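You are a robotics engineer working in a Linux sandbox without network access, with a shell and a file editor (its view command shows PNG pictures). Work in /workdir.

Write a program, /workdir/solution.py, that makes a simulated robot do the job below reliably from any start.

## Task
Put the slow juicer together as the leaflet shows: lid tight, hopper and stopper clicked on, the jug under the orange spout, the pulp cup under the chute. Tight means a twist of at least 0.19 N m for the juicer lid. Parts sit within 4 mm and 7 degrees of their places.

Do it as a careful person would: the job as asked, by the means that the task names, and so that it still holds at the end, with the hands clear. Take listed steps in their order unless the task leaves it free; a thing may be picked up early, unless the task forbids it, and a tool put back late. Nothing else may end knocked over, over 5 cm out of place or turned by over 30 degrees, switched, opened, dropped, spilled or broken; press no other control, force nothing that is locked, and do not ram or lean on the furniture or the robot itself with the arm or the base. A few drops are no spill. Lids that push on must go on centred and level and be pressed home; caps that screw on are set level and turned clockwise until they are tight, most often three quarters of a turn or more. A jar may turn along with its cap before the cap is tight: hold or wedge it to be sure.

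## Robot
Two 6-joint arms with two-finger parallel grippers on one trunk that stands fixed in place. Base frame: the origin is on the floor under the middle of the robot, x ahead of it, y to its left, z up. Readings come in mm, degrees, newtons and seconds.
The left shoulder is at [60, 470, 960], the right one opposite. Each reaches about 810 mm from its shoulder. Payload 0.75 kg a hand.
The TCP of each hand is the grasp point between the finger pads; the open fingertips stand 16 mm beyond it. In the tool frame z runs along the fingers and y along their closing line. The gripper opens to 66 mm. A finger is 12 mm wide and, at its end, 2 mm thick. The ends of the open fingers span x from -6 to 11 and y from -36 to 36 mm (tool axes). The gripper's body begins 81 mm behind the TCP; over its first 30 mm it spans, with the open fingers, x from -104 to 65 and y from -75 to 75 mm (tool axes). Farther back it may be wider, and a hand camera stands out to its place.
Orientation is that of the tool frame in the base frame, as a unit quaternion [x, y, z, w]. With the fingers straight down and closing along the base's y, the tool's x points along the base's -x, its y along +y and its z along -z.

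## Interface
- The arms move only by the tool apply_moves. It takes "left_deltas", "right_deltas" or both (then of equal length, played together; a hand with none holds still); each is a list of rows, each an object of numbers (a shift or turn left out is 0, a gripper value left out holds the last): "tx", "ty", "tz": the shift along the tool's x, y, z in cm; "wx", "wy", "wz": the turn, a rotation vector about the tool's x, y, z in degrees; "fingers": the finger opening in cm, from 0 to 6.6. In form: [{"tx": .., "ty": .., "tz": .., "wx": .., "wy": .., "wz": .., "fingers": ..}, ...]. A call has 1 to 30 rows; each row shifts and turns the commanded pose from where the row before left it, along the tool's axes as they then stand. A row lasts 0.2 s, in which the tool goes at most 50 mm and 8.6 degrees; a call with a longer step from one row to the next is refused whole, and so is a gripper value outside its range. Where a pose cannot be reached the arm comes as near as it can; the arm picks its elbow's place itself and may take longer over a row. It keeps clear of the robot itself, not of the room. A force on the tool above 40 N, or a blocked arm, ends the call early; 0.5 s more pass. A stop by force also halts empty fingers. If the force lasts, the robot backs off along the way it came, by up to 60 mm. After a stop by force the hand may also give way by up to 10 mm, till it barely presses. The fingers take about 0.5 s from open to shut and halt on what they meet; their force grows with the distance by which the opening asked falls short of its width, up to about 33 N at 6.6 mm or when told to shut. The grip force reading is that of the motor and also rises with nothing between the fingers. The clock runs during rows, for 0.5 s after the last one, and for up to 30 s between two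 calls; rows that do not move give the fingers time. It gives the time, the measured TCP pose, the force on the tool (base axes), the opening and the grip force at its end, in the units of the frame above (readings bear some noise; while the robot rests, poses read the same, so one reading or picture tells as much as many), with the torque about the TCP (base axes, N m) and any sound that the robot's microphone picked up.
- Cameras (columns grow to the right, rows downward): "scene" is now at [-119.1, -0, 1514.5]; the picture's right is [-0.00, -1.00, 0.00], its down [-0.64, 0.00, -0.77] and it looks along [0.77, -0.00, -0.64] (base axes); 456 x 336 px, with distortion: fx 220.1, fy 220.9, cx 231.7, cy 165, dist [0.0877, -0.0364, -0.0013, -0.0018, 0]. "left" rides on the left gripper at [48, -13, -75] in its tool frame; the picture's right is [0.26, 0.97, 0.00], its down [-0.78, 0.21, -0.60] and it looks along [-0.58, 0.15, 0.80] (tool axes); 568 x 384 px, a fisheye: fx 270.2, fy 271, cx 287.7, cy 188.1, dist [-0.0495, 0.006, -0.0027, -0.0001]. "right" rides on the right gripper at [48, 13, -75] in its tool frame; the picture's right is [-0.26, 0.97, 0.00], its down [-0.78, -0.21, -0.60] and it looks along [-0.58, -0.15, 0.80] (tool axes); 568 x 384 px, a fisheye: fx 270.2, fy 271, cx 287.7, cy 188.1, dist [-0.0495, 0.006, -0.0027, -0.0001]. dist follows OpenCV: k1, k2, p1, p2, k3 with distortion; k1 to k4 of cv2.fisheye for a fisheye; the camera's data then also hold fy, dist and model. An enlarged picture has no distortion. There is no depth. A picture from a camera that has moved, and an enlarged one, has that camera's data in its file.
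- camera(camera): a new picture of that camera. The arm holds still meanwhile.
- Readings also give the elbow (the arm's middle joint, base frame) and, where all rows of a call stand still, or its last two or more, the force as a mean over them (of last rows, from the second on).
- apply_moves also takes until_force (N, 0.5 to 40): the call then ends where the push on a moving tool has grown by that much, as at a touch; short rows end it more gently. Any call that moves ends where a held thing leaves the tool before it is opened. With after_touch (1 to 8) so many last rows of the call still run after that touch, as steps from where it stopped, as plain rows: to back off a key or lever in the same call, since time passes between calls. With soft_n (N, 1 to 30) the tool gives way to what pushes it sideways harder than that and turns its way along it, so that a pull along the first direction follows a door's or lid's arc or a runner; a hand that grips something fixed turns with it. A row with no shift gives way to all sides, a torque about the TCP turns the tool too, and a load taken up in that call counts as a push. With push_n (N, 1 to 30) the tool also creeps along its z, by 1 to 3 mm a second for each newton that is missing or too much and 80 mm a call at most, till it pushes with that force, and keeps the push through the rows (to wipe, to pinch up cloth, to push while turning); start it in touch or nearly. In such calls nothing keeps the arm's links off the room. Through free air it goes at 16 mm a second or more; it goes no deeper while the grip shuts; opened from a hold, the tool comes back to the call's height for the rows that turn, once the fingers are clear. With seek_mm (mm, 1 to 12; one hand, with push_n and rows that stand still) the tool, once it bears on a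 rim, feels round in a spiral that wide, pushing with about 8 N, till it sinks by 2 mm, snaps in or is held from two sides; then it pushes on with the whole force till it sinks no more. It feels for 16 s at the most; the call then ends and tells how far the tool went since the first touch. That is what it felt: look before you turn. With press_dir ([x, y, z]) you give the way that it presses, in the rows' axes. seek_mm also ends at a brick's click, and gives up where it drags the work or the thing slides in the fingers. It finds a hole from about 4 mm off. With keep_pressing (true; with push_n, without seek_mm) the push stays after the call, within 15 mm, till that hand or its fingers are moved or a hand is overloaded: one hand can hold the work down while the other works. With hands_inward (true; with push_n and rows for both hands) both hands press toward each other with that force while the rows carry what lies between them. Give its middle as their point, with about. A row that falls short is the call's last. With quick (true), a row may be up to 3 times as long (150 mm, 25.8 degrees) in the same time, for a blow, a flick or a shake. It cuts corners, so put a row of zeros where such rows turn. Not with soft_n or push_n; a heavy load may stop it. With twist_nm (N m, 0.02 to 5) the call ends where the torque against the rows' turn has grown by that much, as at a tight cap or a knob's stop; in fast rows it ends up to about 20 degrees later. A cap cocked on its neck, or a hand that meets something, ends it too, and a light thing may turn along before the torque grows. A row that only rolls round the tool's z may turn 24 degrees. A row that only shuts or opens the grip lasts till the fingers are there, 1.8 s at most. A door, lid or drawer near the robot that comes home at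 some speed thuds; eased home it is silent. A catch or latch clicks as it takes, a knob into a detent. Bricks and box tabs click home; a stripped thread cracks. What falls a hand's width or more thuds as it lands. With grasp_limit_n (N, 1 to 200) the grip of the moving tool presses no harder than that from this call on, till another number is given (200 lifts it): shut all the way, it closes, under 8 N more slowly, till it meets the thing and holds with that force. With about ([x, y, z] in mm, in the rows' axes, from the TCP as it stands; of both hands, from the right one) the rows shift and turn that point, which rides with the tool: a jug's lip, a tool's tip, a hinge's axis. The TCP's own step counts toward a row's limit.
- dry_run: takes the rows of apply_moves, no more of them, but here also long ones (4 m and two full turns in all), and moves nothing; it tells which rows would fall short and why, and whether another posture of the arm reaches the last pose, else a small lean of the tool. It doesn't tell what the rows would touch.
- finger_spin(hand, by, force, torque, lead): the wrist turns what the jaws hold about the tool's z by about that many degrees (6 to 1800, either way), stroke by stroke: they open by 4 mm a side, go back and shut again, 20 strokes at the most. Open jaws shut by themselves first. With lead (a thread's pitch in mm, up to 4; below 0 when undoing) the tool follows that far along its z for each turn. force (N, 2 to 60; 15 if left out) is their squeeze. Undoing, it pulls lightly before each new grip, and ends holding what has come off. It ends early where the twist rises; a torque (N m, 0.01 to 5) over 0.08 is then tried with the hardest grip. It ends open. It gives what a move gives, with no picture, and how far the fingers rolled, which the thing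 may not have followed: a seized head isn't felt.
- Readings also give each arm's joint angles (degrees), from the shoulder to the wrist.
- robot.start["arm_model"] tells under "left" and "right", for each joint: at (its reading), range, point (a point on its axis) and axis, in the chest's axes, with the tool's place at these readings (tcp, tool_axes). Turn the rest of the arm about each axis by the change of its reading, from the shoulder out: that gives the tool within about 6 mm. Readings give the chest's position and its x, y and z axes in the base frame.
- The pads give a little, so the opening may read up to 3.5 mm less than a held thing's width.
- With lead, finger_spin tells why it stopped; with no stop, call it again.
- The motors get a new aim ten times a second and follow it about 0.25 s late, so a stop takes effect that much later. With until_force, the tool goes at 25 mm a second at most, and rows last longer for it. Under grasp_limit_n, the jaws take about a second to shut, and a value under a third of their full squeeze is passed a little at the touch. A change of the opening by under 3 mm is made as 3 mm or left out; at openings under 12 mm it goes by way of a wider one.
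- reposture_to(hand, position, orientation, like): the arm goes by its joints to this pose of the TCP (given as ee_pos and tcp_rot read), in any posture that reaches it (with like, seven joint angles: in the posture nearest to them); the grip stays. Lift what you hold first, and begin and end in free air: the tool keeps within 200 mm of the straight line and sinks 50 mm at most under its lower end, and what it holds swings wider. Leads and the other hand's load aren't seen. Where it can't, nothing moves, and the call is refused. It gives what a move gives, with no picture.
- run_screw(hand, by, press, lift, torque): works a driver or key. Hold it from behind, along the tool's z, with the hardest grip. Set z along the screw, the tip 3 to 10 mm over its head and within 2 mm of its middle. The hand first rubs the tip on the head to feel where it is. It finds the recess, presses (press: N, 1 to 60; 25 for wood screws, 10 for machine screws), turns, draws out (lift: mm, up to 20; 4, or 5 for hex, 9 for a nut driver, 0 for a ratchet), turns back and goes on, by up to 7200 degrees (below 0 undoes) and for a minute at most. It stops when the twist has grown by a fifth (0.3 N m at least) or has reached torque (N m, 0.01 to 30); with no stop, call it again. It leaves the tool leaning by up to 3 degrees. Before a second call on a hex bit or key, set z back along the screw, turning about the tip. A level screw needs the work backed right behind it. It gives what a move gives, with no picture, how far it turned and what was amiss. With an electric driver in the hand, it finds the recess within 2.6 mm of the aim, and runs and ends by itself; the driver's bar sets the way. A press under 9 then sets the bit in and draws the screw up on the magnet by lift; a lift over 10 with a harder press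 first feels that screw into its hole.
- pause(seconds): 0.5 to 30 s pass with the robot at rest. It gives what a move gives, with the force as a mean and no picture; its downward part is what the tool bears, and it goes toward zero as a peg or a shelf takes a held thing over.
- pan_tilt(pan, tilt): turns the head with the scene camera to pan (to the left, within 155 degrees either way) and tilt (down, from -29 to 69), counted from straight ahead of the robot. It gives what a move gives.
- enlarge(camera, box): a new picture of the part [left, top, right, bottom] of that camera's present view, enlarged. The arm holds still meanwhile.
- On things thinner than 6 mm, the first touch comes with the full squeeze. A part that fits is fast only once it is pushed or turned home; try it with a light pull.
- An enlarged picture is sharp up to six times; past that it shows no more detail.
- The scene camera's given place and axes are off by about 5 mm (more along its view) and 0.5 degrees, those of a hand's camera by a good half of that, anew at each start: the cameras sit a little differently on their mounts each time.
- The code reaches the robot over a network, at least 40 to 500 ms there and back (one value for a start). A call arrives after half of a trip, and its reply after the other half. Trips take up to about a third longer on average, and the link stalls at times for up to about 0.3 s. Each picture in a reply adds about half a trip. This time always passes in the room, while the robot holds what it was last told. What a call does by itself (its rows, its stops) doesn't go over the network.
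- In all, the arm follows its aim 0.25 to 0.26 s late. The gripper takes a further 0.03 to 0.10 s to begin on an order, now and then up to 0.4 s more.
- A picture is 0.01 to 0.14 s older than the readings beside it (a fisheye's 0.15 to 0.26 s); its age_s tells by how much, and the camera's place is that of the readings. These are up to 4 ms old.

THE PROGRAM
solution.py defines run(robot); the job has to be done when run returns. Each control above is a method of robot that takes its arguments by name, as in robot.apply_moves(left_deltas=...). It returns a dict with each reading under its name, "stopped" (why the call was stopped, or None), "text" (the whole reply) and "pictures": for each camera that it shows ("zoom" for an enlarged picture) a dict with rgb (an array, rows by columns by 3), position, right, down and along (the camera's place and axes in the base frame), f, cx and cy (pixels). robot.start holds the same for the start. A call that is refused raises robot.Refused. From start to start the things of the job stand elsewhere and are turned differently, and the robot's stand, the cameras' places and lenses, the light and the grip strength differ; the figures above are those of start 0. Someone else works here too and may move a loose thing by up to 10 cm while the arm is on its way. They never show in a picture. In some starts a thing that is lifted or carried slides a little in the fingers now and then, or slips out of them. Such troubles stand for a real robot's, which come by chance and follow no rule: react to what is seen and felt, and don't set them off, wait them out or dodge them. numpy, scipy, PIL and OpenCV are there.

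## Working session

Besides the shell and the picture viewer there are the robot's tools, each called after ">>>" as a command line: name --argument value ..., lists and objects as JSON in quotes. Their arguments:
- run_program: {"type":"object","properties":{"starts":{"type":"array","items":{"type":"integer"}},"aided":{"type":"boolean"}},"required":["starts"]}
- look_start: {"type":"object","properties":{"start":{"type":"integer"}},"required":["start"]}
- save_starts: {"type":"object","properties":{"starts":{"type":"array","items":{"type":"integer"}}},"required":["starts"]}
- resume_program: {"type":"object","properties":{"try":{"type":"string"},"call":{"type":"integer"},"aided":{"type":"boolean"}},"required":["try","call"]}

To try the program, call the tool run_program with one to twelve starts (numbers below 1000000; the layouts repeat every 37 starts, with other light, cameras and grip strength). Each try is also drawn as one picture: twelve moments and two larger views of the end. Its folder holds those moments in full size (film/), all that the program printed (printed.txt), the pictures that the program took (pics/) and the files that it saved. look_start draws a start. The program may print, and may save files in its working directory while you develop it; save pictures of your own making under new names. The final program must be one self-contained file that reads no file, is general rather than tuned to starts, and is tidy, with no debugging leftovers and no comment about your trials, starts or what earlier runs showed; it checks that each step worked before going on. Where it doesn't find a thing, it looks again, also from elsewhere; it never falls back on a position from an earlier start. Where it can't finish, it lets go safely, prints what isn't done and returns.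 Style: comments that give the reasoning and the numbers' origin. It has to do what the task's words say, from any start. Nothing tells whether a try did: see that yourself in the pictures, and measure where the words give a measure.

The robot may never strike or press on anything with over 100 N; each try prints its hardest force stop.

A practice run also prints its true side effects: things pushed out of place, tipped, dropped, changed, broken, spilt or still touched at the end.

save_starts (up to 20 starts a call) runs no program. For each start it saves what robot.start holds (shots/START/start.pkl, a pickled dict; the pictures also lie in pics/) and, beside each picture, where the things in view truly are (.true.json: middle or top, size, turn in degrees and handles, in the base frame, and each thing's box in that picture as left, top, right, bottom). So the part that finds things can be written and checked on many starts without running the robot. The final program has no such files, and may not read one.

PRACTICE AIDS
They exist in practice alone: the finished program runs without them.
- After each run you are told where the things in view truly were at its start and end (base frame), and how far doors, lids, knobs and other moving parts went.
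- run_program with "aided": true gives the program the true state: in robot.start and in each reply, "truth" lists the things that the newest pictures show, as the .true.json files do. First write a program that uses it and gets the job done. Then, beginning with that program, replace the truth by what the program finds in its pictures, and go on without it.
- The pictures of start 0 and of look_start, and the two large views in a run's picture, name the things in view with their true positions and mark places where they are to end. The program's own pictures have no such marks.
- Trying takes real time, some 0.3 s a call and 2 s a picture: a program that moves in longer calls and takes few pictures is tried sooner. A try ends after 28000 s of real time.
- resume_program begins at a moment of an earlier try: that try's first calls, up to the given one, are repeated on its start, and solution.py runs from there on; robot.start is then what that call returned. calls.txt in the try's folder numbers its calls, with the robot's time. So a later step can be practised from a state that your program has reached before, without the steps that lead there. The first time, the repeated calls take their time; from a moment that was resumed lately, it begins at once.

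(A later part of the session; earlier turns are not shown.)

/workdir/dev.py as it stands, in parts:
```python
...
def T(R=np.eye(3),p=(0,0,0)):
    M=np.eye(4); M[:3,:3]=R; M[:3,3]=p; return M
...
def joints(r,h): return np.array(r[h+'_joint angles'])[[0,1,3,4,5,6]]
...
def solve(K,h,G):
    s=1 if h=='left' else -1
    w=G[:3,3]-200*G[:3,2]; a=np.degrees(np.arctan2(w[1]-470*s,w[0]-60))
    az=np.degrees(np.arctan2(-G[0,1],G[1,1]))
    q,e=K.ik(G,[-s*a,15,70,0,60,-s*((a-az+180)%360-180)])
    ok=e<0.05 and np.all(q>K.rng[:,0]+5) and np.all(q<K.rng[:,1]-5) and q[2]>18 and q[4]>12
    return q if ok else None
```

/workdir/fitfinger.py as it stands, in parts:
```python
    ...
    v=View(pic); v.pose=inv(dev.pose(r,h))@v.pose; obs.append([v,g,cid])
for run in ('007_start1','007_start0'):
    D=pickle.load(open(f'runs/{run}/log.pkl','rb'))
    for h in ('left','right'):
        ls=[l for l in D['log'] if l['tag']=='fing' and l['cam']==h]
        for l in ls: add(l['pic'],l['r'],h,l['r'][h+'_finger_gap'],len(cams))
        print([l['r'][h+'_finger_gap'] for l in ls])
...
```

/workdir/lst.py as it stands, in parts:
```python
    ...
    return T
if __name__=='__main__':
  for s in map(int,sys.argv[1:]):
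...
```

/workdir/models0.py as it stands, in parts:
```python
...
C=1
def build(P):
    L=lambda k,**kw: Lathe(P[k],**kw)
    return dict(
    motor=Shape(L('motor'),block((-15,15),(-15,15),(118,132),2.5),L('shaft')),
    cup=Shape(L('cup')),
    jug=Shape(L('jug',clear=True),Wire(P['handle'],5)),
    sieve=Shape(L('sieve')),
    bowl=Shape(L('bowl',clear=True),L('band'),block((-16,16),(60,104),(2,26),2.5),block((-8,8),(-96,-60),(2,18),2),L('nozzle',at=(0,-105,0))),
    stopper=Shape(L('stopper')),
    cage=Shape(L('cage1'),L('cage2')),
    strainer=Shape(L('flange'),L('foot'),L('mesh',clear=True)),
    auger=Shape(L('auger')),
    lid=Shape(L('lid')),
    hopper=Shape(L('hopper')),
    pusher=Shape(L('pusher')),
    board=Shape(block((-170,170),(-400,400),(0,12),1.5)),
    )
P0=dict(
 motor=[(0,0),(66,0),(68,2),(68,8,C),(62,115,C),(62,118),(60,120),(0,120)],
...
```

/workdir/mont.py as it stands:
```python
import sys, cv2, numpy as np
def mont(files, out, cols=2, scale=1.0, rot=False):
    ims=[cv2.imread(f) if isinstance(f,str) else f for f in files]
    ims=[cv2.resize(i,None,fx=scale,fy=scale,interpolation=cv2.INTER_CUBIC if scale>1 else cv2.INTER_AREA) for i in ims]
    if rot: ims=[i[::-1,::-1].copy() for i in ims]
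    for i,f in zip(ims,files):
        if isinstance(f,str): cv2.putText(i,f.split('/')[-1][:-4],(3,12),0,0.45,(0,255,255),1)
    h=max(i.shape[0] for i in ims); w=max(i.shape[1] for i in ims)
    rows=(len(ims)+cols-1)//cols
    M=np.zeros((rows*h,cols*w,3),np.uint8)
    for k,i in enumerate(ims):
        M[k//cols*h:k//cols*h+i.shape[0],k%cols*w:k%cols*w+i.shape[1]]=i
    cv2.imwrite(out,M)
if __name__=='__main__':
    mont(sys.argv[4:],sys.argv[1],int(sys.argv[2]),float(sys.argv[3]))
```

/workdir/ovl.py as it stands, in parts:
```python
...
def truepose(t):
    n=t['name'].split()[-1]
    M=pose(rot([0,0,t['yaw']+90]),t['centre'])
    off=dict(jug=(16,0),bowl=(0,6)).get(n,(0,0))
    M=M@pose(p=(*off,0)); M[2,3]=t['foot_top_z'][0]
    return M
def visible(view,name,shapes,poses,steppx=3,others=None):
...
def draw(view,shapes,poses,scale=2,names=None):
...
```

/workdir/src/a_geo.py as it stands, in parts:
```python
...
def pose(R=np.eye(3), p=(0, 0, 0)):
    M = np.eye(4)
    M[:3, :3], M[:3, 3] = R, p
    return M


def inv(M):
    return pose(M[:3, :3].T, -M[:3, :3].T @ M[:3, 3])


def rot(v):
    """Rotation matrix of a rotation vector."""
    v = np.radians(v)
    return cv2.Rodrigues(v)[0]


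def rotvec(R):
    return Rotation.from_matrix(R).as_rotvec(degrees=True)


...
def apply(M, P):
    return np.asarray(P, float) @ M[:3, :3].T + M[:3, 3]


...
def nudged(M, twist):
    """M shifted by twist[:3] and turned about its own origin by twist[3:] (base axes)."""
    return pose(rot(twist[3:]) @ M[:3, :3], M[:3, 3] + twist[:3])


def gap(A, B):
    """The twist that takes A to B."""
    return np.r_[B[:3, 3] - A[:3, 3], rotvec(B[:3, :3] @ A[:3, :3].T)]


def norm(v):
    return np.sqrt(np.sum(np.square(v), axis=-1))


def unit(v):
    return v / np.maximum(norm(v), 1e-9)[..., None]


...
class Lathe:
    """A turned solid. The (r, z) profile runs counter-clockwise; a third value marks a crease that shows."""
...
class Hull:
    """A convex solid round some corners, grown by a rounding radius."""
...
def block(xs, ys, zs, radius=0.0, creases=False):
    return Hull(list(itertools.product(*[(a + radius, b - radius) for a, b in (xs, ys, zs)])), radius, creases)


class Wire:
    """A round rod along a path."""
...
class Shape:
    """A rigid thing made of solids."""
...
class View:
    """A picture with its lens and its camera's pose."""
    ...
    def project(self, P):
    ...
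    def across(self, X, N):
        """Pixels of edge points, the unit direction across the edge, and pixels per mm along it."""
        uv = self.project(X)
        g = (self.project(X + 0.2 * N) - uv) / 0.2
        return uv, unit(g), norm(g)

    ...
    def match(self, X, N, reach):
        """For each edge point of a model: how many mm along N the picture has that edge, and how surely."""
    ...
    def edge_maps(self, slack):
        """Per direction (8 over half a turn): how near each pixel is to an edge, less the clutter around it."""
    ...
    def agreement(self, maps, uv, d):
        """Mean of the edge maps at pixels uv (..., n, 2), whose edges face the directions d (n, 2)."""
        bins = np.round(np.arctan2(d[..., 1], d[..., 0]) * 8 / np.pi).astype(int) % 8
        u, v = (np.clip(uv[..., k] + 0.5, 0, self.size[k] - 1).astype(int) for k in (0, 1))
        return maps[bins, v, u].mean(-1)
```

```bash
cd /workdir
cat >> models0.py <<'EOF'
def finger(s):
    wedge=[(x,s*y,z) for z,xs,ys in ((16,(-1.2,8.4),(0.1,1.6)),(-38,(-20,19.2),(5.1,25.2))) for x in xs for y in ys]
    root=[(x,s*y,z) for z,xs,ys in ((-34,(-19,19),(4.7,24)),(-47,(-24,27),(5,27)),(-58,(-24,27),(5,27)),(-60,(-17,18),(3,27)),(-82,(-17,18),(3,27))) for x in xs for y in ys]
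    return Shape(Hull(wedge),Hull(root))
FING={1:finger(1),-1:finger(-1)}
BODY=Shape(block((-30,30),(-76,76),(-112,-80)))
EOF
cat > ba.py <<'EOF'
from ovl import *; import models0; from models0 import FING,BODY; from mont import mont; import dev, time, sys, copy
np.set_printoptions(precision=2,suppress=True,linewidth=200)
NOM={'left':nudged(pose(Rotation.from_matrix(np.array([[.26,.97,0],[-.78,.21,-.6],[-.58,.15,.8]]).T).as_matrix(),[48,-13,-75]),np.array([.36,.06,.8,-.11,.13,.11])),
     'right':nudged(pose(Rotation.from_matrix(np.array([[-.26,.97,0],[-.78,-.21,-.6],[-.58,-.15,.8]]).T).as_matrix(),[48,13,-75]),np.array([.22,-.12,-.47,.15,.11,-.09]))}
DC={('007_start1','left'):[-.19,-2.12,-4.99,0,0,0],('007_start1','right'):[.73,-1.27,4.68,0,0,0],('007_start0','left'):[1.22,-.56,-1.78,0,0,0],('007_start0','right'):[1.48,-1.32,-1.54,0,0,0]}
def load(run):
    D=pickle.load(open(f'runs/{run}/log.pkl','rb')); S=D['start']
    poses={t['name'].split()[-1]:truepose(t) for t in S['truth'] if 'foot_top_z' in t}
    cams=[dict(h='scene',pics=[],run=run)]
    for l in D['log']:
        if l['cam']=='scene':
            if l['box'] is not None and not l['tag'].startswith('grip'): cams[0]['pics'].append(l['pic']); cams[0]['C']=View(l['pic']).pose
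        elif l['tag']!='fing':
            h=l['cam']
            if l['box'] is None:
                mount=nudged(NOM[h],np.array(DC[run,h],float)); read=View(l['pic']).pose@inv(NOM[h])
                cams.append(dict(h=h,pics=[l['pic']],run=run,mount=mount,read=read,C=read@mount,q=dev.joints(l['r'],h),r=l['r'],g=l['r'][h+'_finger_gap'],tag=l['tag'],cmd=l['cmd'][h]))
            else: cams[-1]['pics'].append(l['pic'])
    return S,poses,cams
def scenery(c,shapes,poses):
    sh=dict(shapes); ps=dict(poses)
    if c['h']!='scene':
        H=c['C']@inv(c['mount'])
        for s in (1,-1): sh['_f%d'%s]=FING[s]; ps['_f%d'%s]=H@pose(p=(0,s*c['g']/2,0))
        sh['_b']=BODY; ps['_b']=H
    return sh,ps
def allpts(v,sh,ps,step=3):
    out=[]
    for n in ps:
        if n[0]=='_': continue
        c=apply(ps[n],sh[n].middle)
        if n!='board':
            uv=v.project(c[None]); r=sh[n].reach*v.across(c[None],unit(np.cross(c-v.pose[:3,3],[.3,.2,1]))[None])[2][0]*1.5
            if apply(inv(v.pose),c)[2]<0 or np.any(uv<-r) or np.any(uv>v.size+r): continue
        o=visible(v,n,sh,ps,step)
        if len(o[0]): out.append((n,*o))
    return out
def coarse(v,X,N,about,span,step,shift=None):
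    maps=v.edge_maps(4); uv,d,_=v.across(X,N); base=v.pose.copy(); J=[]
    for a in np.eye(3):
        J.append(v.project(about+(X-about)@rot(-a).T)-uv)
    J=np.array(J); g=np.arange(-span,span+0.1,step); G=np.array(list(itertools.product(g,g,g)))
    sc=np.concatenate([v.agreement(maps,uv+np.einsum('ka,anc->knc',G[i:i+500],J),d) for i in range(0,len(G),500)])
    w=G[sc.argmax()]
    return pose(rot(w),about-rot(w)@about)@base,sc.max()
def refine(c,views,shapes,poses,reaches,C0=None):
    for reach in reaches:
        H=np.diag([1/10**2]*3+[1/3**2]*3); b=np.zeros(6); sh,ps=scenery(c,shapes,poses); tot=[]
        for v in views:
            v.pose=c['C']; o=allpts(v,sh,ps,5)
            if not o: continue
            X,N=np.vstack([a[1] for a in o]),np.vstack([a[2] for a in o])
            e,sc,sure=v.match(X,N,reach); w=sure/(1+(e*sc/(reach*0.35))**2)**2/((1/sc)**2+0.7**2)
            J=-np.c_[N,np.cross(X-v.pose[:3,3],N)*np.pi/180]; H+=J.T@(J*w[:,None]); b+=J.T@(w*e); tot.append(sure*(np.abs(e*sc)<1.5))
        c['C']=nudged(c['C'],np.linalg.solve(H,b))
    return np.concatenate(tot).mean() if tot else 0
if __name__=='__main__':
    shapes=models0.build(models0.P0); out={}
    for run in ('007_start1','007_start0'):
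        S,poses,cams=load(run)
        for i,c in enumerate(cams):
            views=[View(p) for p in c['pics']]; t=time.time()
            if c['h']=='scene':
                q=refine(c,views,shapes,poses,[12,10,8,6,4,3]); print('scene',gap(View(c['pics'][0]).pose,c['C']),q); continue
            v=views[0]; v.pose=c['C']; sh,ps=scenery(c,shapes,poses); o=allpts(v,sh,ps,7)
            if not o: c['bad']=True; continue
            X,N=np.vstack([a[1] for a in o]),np.vstack([a[2] for a in o])
            c['C'],s=coarse(v,X,N,c['read'][:3,3],7,1)
            q=refine(c,views[:1],shapes,poses,[12,10,8,6,4,3]); c['quality']=q
            E=inv(c['read'])@c['C']@inv(c['mount'])
            print(i,c['h'],c['tag'],len(X),'%.2f %.2f'%(s,q),E[:3,3],rotvec(E[:3,:3]),c['q'],'%.1fs'%(time.time()-t))
        out[run]=(S,poses,cams)
    pickle.dump(out,open('tmp/ba0.pkl','wb'))
EOF
python3 ba.py 2>&1 | head -70
```

```text
scene [15.6   2.31 10.72 -0.07  0.92 -0.12] 0.40784284
1 left stopper 398 0.40 0.68 [10.83  3.45 -4.13] [ 2.44  4.2  -3.74] [ 29.9 -11.1 130.9 -25.3  64.3 107.6] 0.3s
2 left stopper 453 0.46 0.75 [ 0.05  1.34 -8.91] [-0.29 -5.01 -3.35] [-16.3 -27.  130.5   3.6  65.6 -15.5] 0.5s
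3 left stopper 891 0.34 0.61 [  0.12   9.84 -18.9 ] [-5.33  1.7  -2.54] [ -49.3  -13.9  123.4   26.5   74.7 -102.8] 0.4s
4 left pusher 606 0.43 0.64 [ 9.29 -6.68 -4.22] [ 4.41 -0.74 -4.05] [ 32.  -12.4 127.7 -11.8  57.2  55.6] 0.4s
5 left pusher 801 0.45 0.70 [-0.21 -4.83 -4.07] [ 1.24 -4.61 -3.8 ] [ 15.3  -4.7 120.2   0.4  61.8 -13.4] 0.5s
6 left pusher 1190 0.37 0.68 [  1.07   4.57 -12.76] [-5.14 -2.06 -2.2 ] [-34.7 -36.6 134.2  36.4  77.2 -84.9] 0.4s
7 left auger 507 0.39 0.64 [ 14.09  -1.03 -10.24] [ 2.72  3.51 -4.21] [ 38.5 -20.8 142.2 -58.4  53.9 103.3] 0.2s
8 left auger 384 0.55 0.78 [ 1.49 -0.09 -2.6 ] [ 4.46 -0.32 -3.3 ] [ 3.5  9.8 96.  -3.7 72.3 63.5] 0.2s
9 left auger 584 0.43 0.69 [ 8.89 -2.91 -5.92] [ 3.87  1.85 -4.03] [ 28.3 -13.2 126.9 -31.3  57.6  79.6] 0.2s
10 left cup 614 0.50 0.71 [ 1.38 -3.16 -1.42] [ 1.87 -4.5  -3.39] [  3.7  -3.7 114.3   0.1  71.6   3.4] 0.3s
11 left cup 554 0.38 0.65 [10.35 -2.3  -7.64] [ 2.9  4.5 -3.5] [ 42.2 -20.2 133.6 -32.9  65.9  94.7] 0.3s
12 left cup 461 0.48 0.74 [ 6.39 -3.3  -4.42] [ 4.52 -1.19 -3.37] [ 15.3 -15.5 122.   -2.9  70.9  50.9] 0.3s
13 left strainer 488 0.50 0.80 [ 1.88  1.5  -2.28] [ 4.56 -1.84 -3.25] [ 5.7 30.2 71.  -3.2 74.9 40.9] 0.2s
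14 left strainer 356 0.43 0.76 [11.19  0.21 -5.17] [ 3.58  2.75 -3.77] [ 31.7  10.6 100.1 -44.7  65.   91.8] 0.2s
15 left strainer 617 0.42 0.80 [ 2.29  1.72 -6.55] [-3.84 -3.07 -2.91] [-10.8  27.6  67.4   9.9  82.  -72.6] 0.3s
16 left cage 671 0.34 0.46 [ 1.49  1.48 -7.64] [-6.67 -0.88 -3.19] [ -7.3   5.8 119.3  52.   39.4 -86.2] 0.4s
17 left cage 671 0.47 0.70 [11.34  0.66 -3.77] [ 3.48  3.2  -3.4 ] [ 44.6  23.   77.4 -39.7  78.5  91.9] 0.3s
18 left cage 968 0.28 0.48 [-0.17  4.9  -9.58] [-4.21 -4.22 -4.1 ] [  7.6  -2.5 122.9  35.9  21.9 -46.9] 0.3s
19 left cage 699 0.50 0.74 [ 9.28 -0.63 -5.11] [ 4.56  2.12 -2.95] [ 42.3  16.9  71.3 -30.9  84.4  77.3] 0.3s
20 left cage 701 0.39 0.56 [ 2.73  4.74 -2.14] [-3.01 -4.94 -3.28] [  0.1  11.1  96.9  27.6  54.3 -58.9] 0.3s
21 left cage 706 0.38 0.73 [  3.48   1.6  -10.26] [-5.47 -2.24 -2.31] [-11.   21.2  83.1  42.2  72.5 -91.6] 0.3s
22 left bowl 901 0.44 0.71 [-2.24 -3.89 -8.8 ] [ 0.92 -4.98 -3.84] [ 28.   12.   79.9   7.6  60.4 -15.3] 0.3s
23 left bowl 744 0.39 0.71 [ -3.65   0.81 -13.48] [-2.09 -4.67 -3.83] [ 21.3  11.7  87.5  24.9  49.3 -41.9] 0.2s
24 left bowl 613 0.38 0.72 [ -0.33   2.   -20.96] [-5.12 -2.48 -4.05] [ 11.4  14.   93.1  51.6  50.  -79.2] 0.2s
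25 left motor 1220 0.35 0.73 [  7.06 -10.77  -5.67] [ 5.2  -1.77 -2.77] [49.8 14.6 72.2 -5.6 85.9 37.2] 0.4s
26 left motor 1085 0.44 0.73 [  0.29 -10.93  -5.05] [ 1.43 -5.79 -3.15] [ 40.8   2.5  90.7   3.1  72.7 -13.2] 0.4s
27 left motor 1391 0.32 0.73 [ 11.69 -10.62  -8.95] [ 5.05  0.95 -3.55] [ 64.7   2.7  91.2 -24.8  73.9  65.4] 0.5s
28 left motor 947 0.41 0.66 [-0.75 -7.64 -3.22] [ 0.18 -6.08 -3.81] [ 38.    3.1 101.1   8.1  58.9 -25.1] 0.3s
29 left motor 1057 0.43 0.72 [-2.39 -9.98 -1.42] [-0.24 -6.17 -3.19] [ 37.9   6.9  89.7   5.1  74.  -29.4] 0.3s
30 left motor 1314 0.35 0.66 [ 14.43 -10.54 -12.13] [ 4.12  2.76 -3.85] [ 83.8 -11.  115.1 -50.3  68.8  88.3] 0.4s
31 left grip 482 0.48 0.77 [-21.47 -16.01  -4.09] [-2.52 -4.43 -3.78] [ 53.2   2.5  83.9  24.4  63.6 -41.6] 0.2s
32 left grip 236 0.34 0.73 [-20.43   4.19  -6.98] [-4.93 -2.48 -4.8 ] [ 53.3   2.4  84.1  24.8  63.5 -86.5] 0.1s
33 left grip 49 0.37 0.94 [-13.12   3.88   5.45] [-6.45  1.84 -2.8 ] [  53.3    2.3   84.2   24.7   63.1 -131.5] 0.1s
34 left grip 900 0.40 0.73 [ -2.34 -14.03  -6.48] [ 2.58 -4.9  -3.43] [53.2  2.2 84.2 24.9 63.4  2.7] 0.3s
35 left grip 797 0.43 0.72 [ 10.04 -14.65  -4.56] [ 4.87 -2.04 -3.62] [53.2  2.1 84.2 25.1 63.4 47.7] 0.3s
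36 left grip 222 0.52 0.82 [  2.43  20.94 -10.45] [-2.11  4.47 -3.07] [  53.7    2.    84.2   24.    63.3 -175.2] 0.2s
37 left grip 1205 0.39 0.72 [13.05 -3.53 -7.95] [ 4.7   2.65 -3.71] [53.2  1.8 84.3 25.  63.3 92.4] 0.4s
38 right jug 1563 0.40 0.66 [0.4  1.19 0.09] [-1.7   0.27 -1.09] [ -1.4  -4.2 113.9  29.3  67.8 -91.6] 0.4s
39 right jug 501 0.52 0.78 [ 1.45 -3.24  0.53] [-0.03  2.06 -1.37] [ 29.3   9.7 102.   -0.3  69.    1.4] 0.3s
40 right jug 1196 0.36 0.61 [0.43 1.55 2.22] [-1.72  0.85 -1.23] [  4.9  -9.2 127.5  24.2  52.8 -72.1] 0.4s
41 right sieve 1258 0.49 0.72 [-0.65 -9.11  5.7 ] [ 1.38  1.15 -1.5 ] [ 65.7  15.2  70.3 -20.9  82.6  58.8] 0.5s
42 right sieve 1143 0.42 0.68 [ 4.83 -1.58 -1.14] [-1.85  1.22 -1.26] [ 38.5  24.2  81.6   8.6  67.2 -54.9] 0.6s
43 right sieve 985 0.44 0.67 [ 0.13 -7.21  0.37] [ 0.03  2.48 -1.42] [52.1 21.4 73.6 -2.2 82.2 16.1] 0.7s
44 right hopper 1292 0.41 0.67 [0.23 0.52 1.06] [-1.89  0.6  -1.31] [  6.8  26.   70.9  15.6  79.2 -75.2] 0.7s
45 right hopper 476 0.47 0.71 [-0.4  -4.21  3.11] [ 1.59  1.99 -1.27] [ 36.    6.6 107.4 -18.5  49.7  46.2] 0.3s
46 right hopper 1324 0.43 0.68 [ 1.39 -1.02  0.72] [-1.67  0.85 -1.35] [ 15.3  33.   55.6   5.   88.8 -65.9] 0.4s
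47 right lid 706 0.47 0.74 [ 2.24 -6.1   4.15] [ 1.03  1.52 -1.49] [ 41.8  22.2  88.1 -16.1  44.3  30.1] 0.3s
48 right lid 555 0.48 0.74 [ 2.12 -6.5   3.68] [ 0.63  2.06 -1.11] [ 39.8  13.2 106.9 -16.8  27.2  24.6] 0.3s
49 right lid 780 0.45 0.69 [3.84 1.26 3.33] [-0.5   1.72 -1.5 ] [ 25.    8.9 104.5  27.3  32.4 -41.1] 0.4s
50 right bowl 1006 0.44 0.62 [ 1.42 -6.8   4.8 ] [ 1.27  1.44 -1.5 ] [ 62.5  49.4  33.6 -27.8  70.8  47.4] 0.3s
51 right bowl 944 0.44 0.64 [ 5.76 -8.48  6.39] [ 1.06  2.3  -1.74] [ 56.1  53.3  24.3 -18.1  71.   28.9] 0.3s
52 right bowl 906 0.38 0.63 [ 5.06 -5.57  2.42] [-1.29  1.57 -1.35] [ 39.8  40.1  55.9  21.4  45.1 -32.1] 0.3s
53 right bowl 974 0.47 0.65 [ 2.99 -6.59  4.99] [ 1.23  1.09 -1.58] [ 61.8  47.9  32.7 -27.2  70.7  44.1] 0.3s
54 right bowl 876 0.39 0.66 [ 5.61 -4.85  2.78] [-1.52  1.23 -1.46] [ 36.3  38.3  58.   28.1  48.6 -42.8] 0.3s
55 right bowl 956 0.44 0.66 [ 3.19 -7.75  3.72] [-0.22  2.18 -1.24] [49.2 39.6 47.8 -5.  53.6  6.9] 0.3s
56 right motor 1023 0.43 0.71 [ -0.46 -10.29   3.68] [ 1.29  1.3  -1.61] [ 74.8  33.   60.  -28.3  68.3  55.6] 0.4s
57 right motor 1097 0.43 0.65 [ 7.84 -3.08 -1.52] [-1.78  0.49 -1.23] [ 41.1  19.4  77.1  40.4  54.  -60.4] 0.3s
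58 right motor 1052 0.42 0.68 [ 6.34 -8.27  3.33] [ 0.29  1.75 -1.52] [62.8 19.  78.9 -8.3 52.7 14.2] 0.4s
59 right motor 1187 0.42 0.69 [ -0.56 -11.65   5.1 ] [ 1.58  0.91 -1.42] [ 78.9  28.   73.  -41.5  59.8  71.3] 0.4s
60 right motor 1131 0.41 0.66 [ 7.66 -6.26  2.05] [-0.4   1.67 -1.46] [ 54.9  14.8  85.4   6.7  48.1 -13.8] 0.3s
61 right motor 1157 0.42 0.69 [  0.17 -12.33   4.71] [ 1.59  0.83 -1.43] [ 80.9  22.1  80.8 -41.1  58.2  71.6] 0.4s
scene [-2.08 -0.42  4.5  -0.08 -0.04  0.  ] 0.4785507
1 left stopper 780 0.51 0.73 [ 3.73 -1.82 -1.07] [ 0.44  0.06 -1.62] [ 65.3  -1.9 106.  -23.7  75.3  90.4] 0.3s
2 left stopper 909 0.47 0.74 [-1.84 -3.91 -2.6 ] [-0.24 -0.11 -1.57] [ 31.7  -7.1 112.3   3.3  64.  -13.5] 0.4s
3 left stopper 1213 0.45 0.72 [-2.18 -3.57  1.43] [-0.58  0.85 -2.03] [  6.6   1.  106.7  26.8  72.  -93.2] 0.4s
4 left pusher 296 0.57 0.80 [ 1.84 -0.83 -1.95] [ 0.57 -0.   -0.85] [ 24.4  -8.6 124.2 -10.8  57.   54. ] 0.2s
5 left pusher 523 0.51 0.74 [ 0.31 -3.8  -3.93] [-1.19 -0.23 -1.87] [  8.5  -1.2 116.3   1.4  62.8 -14. ] 0.3s
6 left pusher 740 0.47 0.77 [ 1.78 -2.1  -9.4 ] [-0.49  1.67 -0.82] [-37.4 -28.7 144.7  41.2  61.1 -93.7] 0.4s
7 left auger 427 0.49 0.72 [ 0.81 -1.75 -3.26] [ 0.7   0.25 -1.43] [ 43.4 -14.9 137.6 -59.3  49.1 100.3] 0.2s
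```

```bash
cd /workdir; python3 - <<'EOF'
s=open('models0.py').read()
a=s.index('def build'); b=s.index('P0=dict(')
s=s[:a]+'''SPEC=dict(motor=['motor','B:boss:2.5','shaft'],cup=['cup'],jug=['C:jug','W:handle:5'],sieve=['sieve'],
 bowl=['C:bowl','band','B:chute:2.5','B:spout:2','N:nozzle','hub'],stopper=['stopper'],cage=['cage1','cage2'],strainer=['flange','foot','C:mesh'],
 auger=['auger'],lid=['lid'],hopper=['hopper'],pusher=['pusher'],board=['B:board:1.5'])
def solid(P,s):
    a=s.split(':')
    if len(a)==1: return Lathe(P[s])
    if a[0]=='C': return Lathe(P[a[1]],clear=True)
    if a[0]=='N': return Lathe(P[a[1]],at=P['nozzle_at'][0])
    if a[0]=='W': return Wire(P[a[1]],float(a[2]))
    if a[0]=='B': return block(*np.array(P[a[1]]).T,float(a[2]))
def build(P): return {n:Shape(*[solid(P,s) for s in ss]) for n,ss in SPEC.items()}
'''+s[b:]
s=s.replace("P0=dict(","P0=dict(boss=[(-15,-15,118),(15,15,132)],chute=[(-16,60,2),(16,104,26)],spout=[(-8,-96,2),(8,-60,18)],nozzle_at=[(0,-105,0)],board=[(-170,-400,0),(170,400,12)],hub=[(15,0),(22,0),(22,6,C),(15,6)],")
open('models0.py','w').write(s)
EOF
cat > ba2.py <<'EOF'
from ba import *
import os
from scipy import sparse
data=pickle.load(open(sys.argv[1],'rb'))
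if isinstance(data,tuple): data,P=data
else: P=copy.deepcopy(models0.P0)
if os.path.exists('override.py'):
    g={'C':1}; exec(open('override.py').read(),g); P.update(g['O']); FIX=g.get('FIX',[])
else: FIX=[]
P={k:[list(map(float,p)) for p in v] for k,v in P.items()}; Pin=copy.deepcopy(P)
lathes=[s.split(':')[-1] for ss in models0.SPEC.values() for s in ss if s[:2] not in('B:','W:')]
dim={k:2 if k in lathes else 3 for k in P}
TOP=dict(shaft=162,cup=100,jug=92,sieve=30,bowl=78,stopper=28,cage1=62,flange=68,auger=75,lid=74,hopper=50,pusher=101,board=12)
idx={};n=0
for k in P: idx[k]=n; n+=len(P[k])*dim[k]
nshape=n
for run,(S,poses,cams) in data.items():
    for o in poses: idx[run,o]=n; n+=6
    for i,c in enumerate(cams): idx[run,i]=n; n+=6
P0s={(run,o):truepose(t) for run,(S,_,_) in data.items() for t in S['truth'] if 'foot_top_z' in t for o in [t['name'].split()[-1]]}
def nearest(Q,V,closed):
    best=np.full(len(Q),1e9); I=np.zeros(len(Q),int); Tt=np.zeros(len(Q))
    for i in range(len(V)-(0 if closed else 1)):
        a,e=V[i],V[(i+1)%len(V)]-V[i]; t=np.clip((Q-a)@e/(e@e+1e-9),0,1); d=norm(Q-a-t[:,None]*e)
        k=d<best-1e-6; best[k]=d[k]; I[k]=i; Tt[k]=t[k]
    return I,(I+1)%len(V),Tt
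for reach in map(float,sys.argv[3:]):
    shapes=models0.build(P); H=np.zeros((n,n)); b=np.zeros(n); stats={}
    for run,(S,poses,cams) in data.items():
        for i,c in enumerate(cams):
            if c.get('bad'): continue
            sh,ps=scenery(c,shapes,poses)
            for p in c['pics']:
                v=View(p); v.pose=c['C']
                for name,X,N,o,w,Xl in allpts(v,sh,ps,5):
                    sc0=v.across(X,N)[2]; R=max(2,min(10,round(reach*np.median(sc0))))
                    e,sc,sure=v.match(X,N,R); wt=sure/(1+(e*sc/(R*0.35))**2)**2/((0.7/sc)**2+0.25**2)/8
                    if name=='auger': wt*=np.where(Xl[:,2]>58,1,0.1)
                    stats.setdefault(name,[]).append(np.abs(e[sc>1.2]))
                    M=poses[name]; J=np.zeros((len(X),12+nshape)); Nl=N@M[:3,:3]
                    J[:,:6]=np.c_[N,np.cross(X-M[:3,3],N)*np.pi/180]; J[:,6:12]=-np.c_[N,np.cross(X-v.pose[:3,3],N)*np.pi/180]
                    for si,s in enumerate(models0.SPEC[name]):
                        k=np.nonzero(w==si)[0]; a=s.split(':'); key=a[1] if len(a)>1 else a[0]; o0=12+idx[key]
                        if not len(k): continue
                        if key in lathes:
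                            Q=Xl[k]-(P['nozzle_at'][0] if a[0]=='N' else 0); r=np.hypot(Q[:,0],Q[:,1]); nr=(Nl[k,0]*Q[:,0]+Nl[k,1]*Q[:,1])/r
                            I,I2,t=nearest(np.c_[r,Q[:,2]],np.array([q[:2] for q in P[key]]),True)
                            for II,tt in ((I,1-t),(I2,t)): J[k,o0+2*II]+=tt*nr; J[k,o0+2*II+1]+=tt*Nl[k,2]
                            if a[0]=='N': J[k,12+idx['nozzle_at']+1]=Nl[k,1]
                        elif a[0]=='B':
                            lo,hi=np.array(P[key]); t=np.clip((Xl[k]-lo-2)/(hi-lo-4),0,1)
                            J[k,o0:o0+3]=(1-t)*Nl[k]; J[k,o0+3:o0+6]=t*Nl[k]
                        else:
                            I,I2,t=nearest(Xl[k],np.array(P[key]),False)
                            for II,tt in ((I,1-t),(I2,t)):
                                for ax in (0,2): J[k,o0+3*II+ax]+=tt*Nl[k,ax]
                    cols=np.r_[idx[run,name]+np.arange(6),idx[run,i]+np.arange(6),np.arange(nshape)]
                    use=np.any(J!=0,0); J=J[:,use]; cols=cols[use]
                    H[np.ix_(cols,cols)]+=J.T@(J*wt[:,None]); b[cols]+=J.T@(wt*e)
    def prior(j,sig,want): H[j,j]+=1/sig**2; b[j]+=want/sig**2
    for k in P:
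        for i,p in enumerate(P[k]):
            for a in range(dim[k]):
                j=idx[k]+i*dim[k]+a; p0=Pin[k][i][a]; isz=a==dim[k]-1
                hard=(p0==0 and (k in lathes or k=='board')) or (isz and p0==TOP.get(k)) or k in FIX
                prior(j,0.003 if hard else 1.5,p0-p[a]); prior(j,0.7,0)
    for run,(S,poses,cams) in data.items():
        for o in poses:
            g=gap(poses[o],P0s[run,o]); s=2 if o in('bowl','jug') else 0.3
            for a,sg in enumerate([s,s,0.01,0.01,0.01,0.3 if o=='jug' else 0.05]): prior(idx[run,o]+a,sg,g[a])
        for i,c in enumerate(cams):
            for a in range(6): prior(idx[run,i]+a,5 if a<3 else 2,0)
    d=np.linalg.solve(H,b); Cov=np.linalg.inv(H)
    for k in P:
        for i,p in enumerate(P[k]):
            for a in range(dim[k]): p[a]=0. if (Pin[k][i][a]==0 and k in lathes) else p[a]+d[idx[k]+i*dim[k]+a]
    for run,(S,poses,cams) in data.items():
        for o in poses: poses[o]=nudged(poses[o],d[idx[run,o]:][:6])
        for i,c in enumerate(cams): j=idx[run,i]; c['C']=nudged(c['C'],d[j:j+6]); c['cov']=Cov[j:j+6,j:j+6].copy()
    print(reach,{k:round(float(np.median(np.concatenate(v))),2) for k,v in stats.items()},flush=True)
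pickle.dump((data,P),open(sys.argv[2],'wb'))
for k in P: print(k,'=[',','.join('('+','.join('%.1f'%x for x in p[:dim[k]])+(',C' if len(p)>dim[k] else '')+')' for p in P[k]),'],',sep='')
for run,(S,poses,cams) in data.items():
    print({o:gap(P0s[run,o],poses[o])[[0,1,5]].round(1).tolist() for o in poses}); print('scene',gap(View(cams[0]['pics'][0]).pose,cams[0]['C']))
EOF
time python3 ba2.py tmp/ba0.pkl tmp/ba1.pkl 3 3 2.5 2 2 1.5 1.5 1 1
cat > show.py <<'EOF'
from ba import *
data,P=pickle.load(open(sys.argv[1],'rb')); shapes=models0.build(P); ims=[]
for a in sys.argv[2:]:
    r,i=a.split(':'); S,poses,cams=data['007_start'+r]; c=cams[int(i)]; v=View(c['pics'][-1]); v.pose=c['C']; sh,ps=scenery(c,shapes,poses)
    v.lens=dict(v.lens,rgb=(255*(v.lens['rgb']/255.)**0.7).astype(np.uint8))
    ims.append(draw(v,sh,ps,1.0)[::-1,::-1].copy())
mont(ims,'tmp/a.png',3)
EOF
python3 show.py tmp/ba1.pkl 0:2 0:5 0:8 0:14 0:18 1:23 0:39 0:42 0:45
```

```text
3.0 {'jug': 0.68, 'sieve': 0.77, 'lid': 0.88, 'hopper': 0.7, 'board': 0.86, 'bowl': 0.84, 'motor': 0.77, 'cup': 0.62, 'cage': 0.86, 'strainer': 0.81, 'auger': 0.91, 'pusher': 0.82, 'stopper': 0.78}
3.0 {'jug': 0.53, 'sieve': 0.35, 'lid': 0.64, 'hopper': 0.44, 'board': 0.58, 'bowl': 0.7, 'motor': 0.63, 'cup': 0.45, 'cage': 0.69, 'strainer': 0.68, 'auger': 0.76, 'pusher': 0.58, 'stopper': 0.7}
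2.5 {'jug': 0.46, 'sieve': 0.22, 'lid': 0.43, 'hopper': 0.23, 'board': 0.37, 'bowl': 0.53, 'motor': 0.47, 'cup': 0.35, 'cage': 0.47, 'strainer': 0.5, 'auger': 0.64, 'pusher': 0.38, 'stopper': 0.61}
2.0 {'jug': 0.39, 'sieve': 0.17, 'lid': 0.33, 'hopper': 0.1, 'board': 0.25, 'bowl': 0.4, 'motor': 0.33, 'cup': 0.3, 'cage': 0.31, 'strainer': 0.38, 'auger': 0.53, 'pusher': 0.27, 'stopper': 0.57}
2.0 {'jug': 0.32, 'sieve': 0.15, 'lid': 0.29, 'hopper': 0.07, 'board': 0.21, 'bowl': 0.31, 'motor': 0.28, 'cup': 0.27, 'cage': 0.23, 'strainer': 0.34, 'auger': 0.49, 'pusher': 0.23, 'stopper': 0.54}
1.5 {'jug': 0.26, 'sieve': 0.14, 'lid': 0.26, 'hopper': 0.06, 'board': 0.18, 'bowl': 0.25, 'motor': 0.24, 'cup': 0.25, 'cage': 0.18, 'strainer': 0.29, 'auger': 0.41, 'pusher': 0.22, 'stopper': 0.43}
1.5 {'jug': 0.24, 'sieve': 0.13, 'lid': 0.25, 'hopper': 0.06, 'board': 0.17, 'bowl': 0.22, 'motor': 0.22, 'cup': 0.24, 'cage': 0.16, 'strainer': 0.27, 'auger': 0.4, 'pusher': 0.21, 'stopper': 0.32}
1.0 {'jug': 0.21, 'sieve': 0.12, 'lid': 0.24, 'hopper': 0.06, 'board': 0.16, 'bowl': 0.2, 'motor': 0.21, 'cup': 0.22, 'cage': 0.15, 'strainer': 0.24, 'auger': 0.34, 'pusher': 0.19, 'stopper': 0.22}
1.0 {'jug': 0.2, 'sieve': 0.12, 'lid': 0.23, 'hopper': 0.05, 'board': 0.15, 'bowl': 0.19, 'motor': 0.2, 'cup': 0.22, 'cage': 0.15, 'strainer': 0.23, 'auger': 0.34, 'pusher': 0.19, 'stopper': 0.19}
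boss=[(-14.7,-14.8,122.5),(14.5,14.8,134.5)],
chute=[(-15.4,59.6,0.7),(15.4,103.4,23.3)],
spout=[(-7.7,-95.8,0.5),(7.7,-59.5,15.5)],
nozzle_at=[(0.0,-105.0,0.0)],
board=[(-169.3,-399.3,0.0),(169.3,399.5,12.0)],
hub=[(16.2,0.0),(20.4,0.0),(21.9,7.9,C),(15.6,6.9)],
motor=[(0.0,0.0),(64.5,0.0),(67.2,3.0),(68.1,13.4,C),(61.9,117.1,C),(61.8,122.8),(61.2,124.3),(0.0,120.0)],
shaft=[(0.0,130.0),(6.0,130.0),(6.1,157.3),(2.8,162.0,C),(0.0,162.0)],
cup=[(0.0,0.0),(31.0,0.0),(32.8,1.0),(35.9,100.0,C),(33.9,100.0,C),(30.0,3.0),(0.0,3.0)],
jug=[(0.0,0.0),(36.7,0.0,C),(40.2,92.0,C),(38.0,92.0,C),(34.0,3.0),(0.0,3.0)],
handle=[(-41.0,0.0,76.5),(-57.6,0.0,76.1),(-62.3,0.0,73.8),(-65.8,0.0,67.4),(-65.0,0.0,34.2),(-62.5,0.0,27.1),(-56.9,0.0,22.6),(-39.0,0.0,21.9)],
sieve=[(0.0,0.0),(15.4,0.0),(26.6,8.6),(34.0,21.0),(42.1,20.5),(42.2,30.0,C),(32.4,30.0,C),(32.4,20.7,C),(26.0,9.0),(15.0,2.0),(0.0,2.0)],
bowl=[(16.2,0.0),(59.6,0.0,C),(60.1,78.0,C),(56.4,78.0,C),(57.0,6.0),(15.6,6.9)],
band=[(59.9,59.9),(60.9,60.2),(61.2,63.2),(59.6,63.7)],
nozzle=[(6.1,0.0),(10.9,0.0),(11.4,21.3,C),(7.0,22.0,C)],
stopper=[(0.0,0.0),(4.5,0.0),(6.6,2.0),(6.0,10.0),(12.0,11.3),(12.0,25.5),(10.7,28.0,C),(0.0,28.0)],
cage1=[(50.4,49.9),(54.8,50.6),(54.8,62.0,C),(50.3,62.0,C)],
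cage2=[(50.4,0.0),(54.3,0.0),(54.6,7.5,C),(50.3,8.0,C)],
flange=[(44.2,55.5),(47.7,58.1),(48.0,64.0),(54.3,63.2),(54.5,68.0),(45.8,68.0,C)],
foot=[(33.1,0.0),(35.6,0.0),(36.8,7.1),(35.9,7.6)],
mesh=[(35.1,6.5),(36.4,7.8),(46.8,57.9),(45.5,58.0)],
auger=[(0.0,0.0),(29.5,0.0),(31.4,19.9),(26.4,39.6),(19.2,51.3),(8.2,59.9),(8.4,72.7),(7.0,75.0,C),(0.0,75.0)],
lid=[(62.0,0.0),(64.0,0.0),(64.2,14.6),(62.5,16.5),(24.9,18.0),(24.1,74.0,C),(20.4,74.0,C),(20.5,14.0),(62.0,14.0)],
hopper=[(26.3,0.0),(29.2,0.0),(29.2,13.1),(33.4,15.2),(47.1,38.0),(47.2,50.0,C),(43.9,50.0,C),(44.0,42.0),(31.0,18.0),(21.3,16.9,C),(21.4,13.9),(25.0,14.0)],
pusher=[(0.0,0.0),(17.9,0.0),(19.9,1.3),(19.1,56.0),(26.6,55.6),(27.0,56.1,C),(13.0,60.0),(12.0,92.2),(14.9,94.8),(12.9,101.0,C),(0.0,101.0)],
{'jug': [0.1, 0.4, 0.1], 'sieve': [-0.2, -0.0, 0.0], 'cup': [0.2, 0.1, -0.0], 'bowl': [0.2, 0.0, 0.0], 'cage': [0.1, 0.1, 0.0], 'strainer': [0.1, 0.0, 0.0], 'auger': [-0.1, 0.1, 0.0], 'pusher': [-0.0, -0.1, -0.0], 'stopper': [-0.4, 0.3, 0.0], 'lid': [0.2, -0.2, 0.0], 'hopper': [0.1, -0.1, 0.0], 'motor': [0.1, -0.1, -0.0], 'board': [-0.0, -0.0, -0.0]}
scene [19.68  3.38 14.08 -0.07  1.16 -0.18]
{'jug': [0.9, 0.3, -0.1], 'sieve': [-0.3, 0.1, 0.0], 'cup': [0.1, -0.2, 0.0], 'bowl': [0.1, -0.1, 0.0], 'cage': [0.0, -0.1, 0.0], 'strainer': [-0.1, -0.1, 0.0], 'auger': [0.0, 0.1, -0.0], 'pusher': [0.1, 0.1, 0.0], 'stopper': [-0.1, 0.1, 0.0], 'lid': [-0.1, 0.0, -0.0], 'hopper': [0.2, 0.1, -0.0], 'motor': [0.0, -0.2, -0.0], 'board': [0.0, 0.0, -0.0]}
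scene [-7.07 -2.56  1.22  0.07 -0.45  0.  ]
real	1m54.660s
user	3m11.771s
sys	0m0.942s
```

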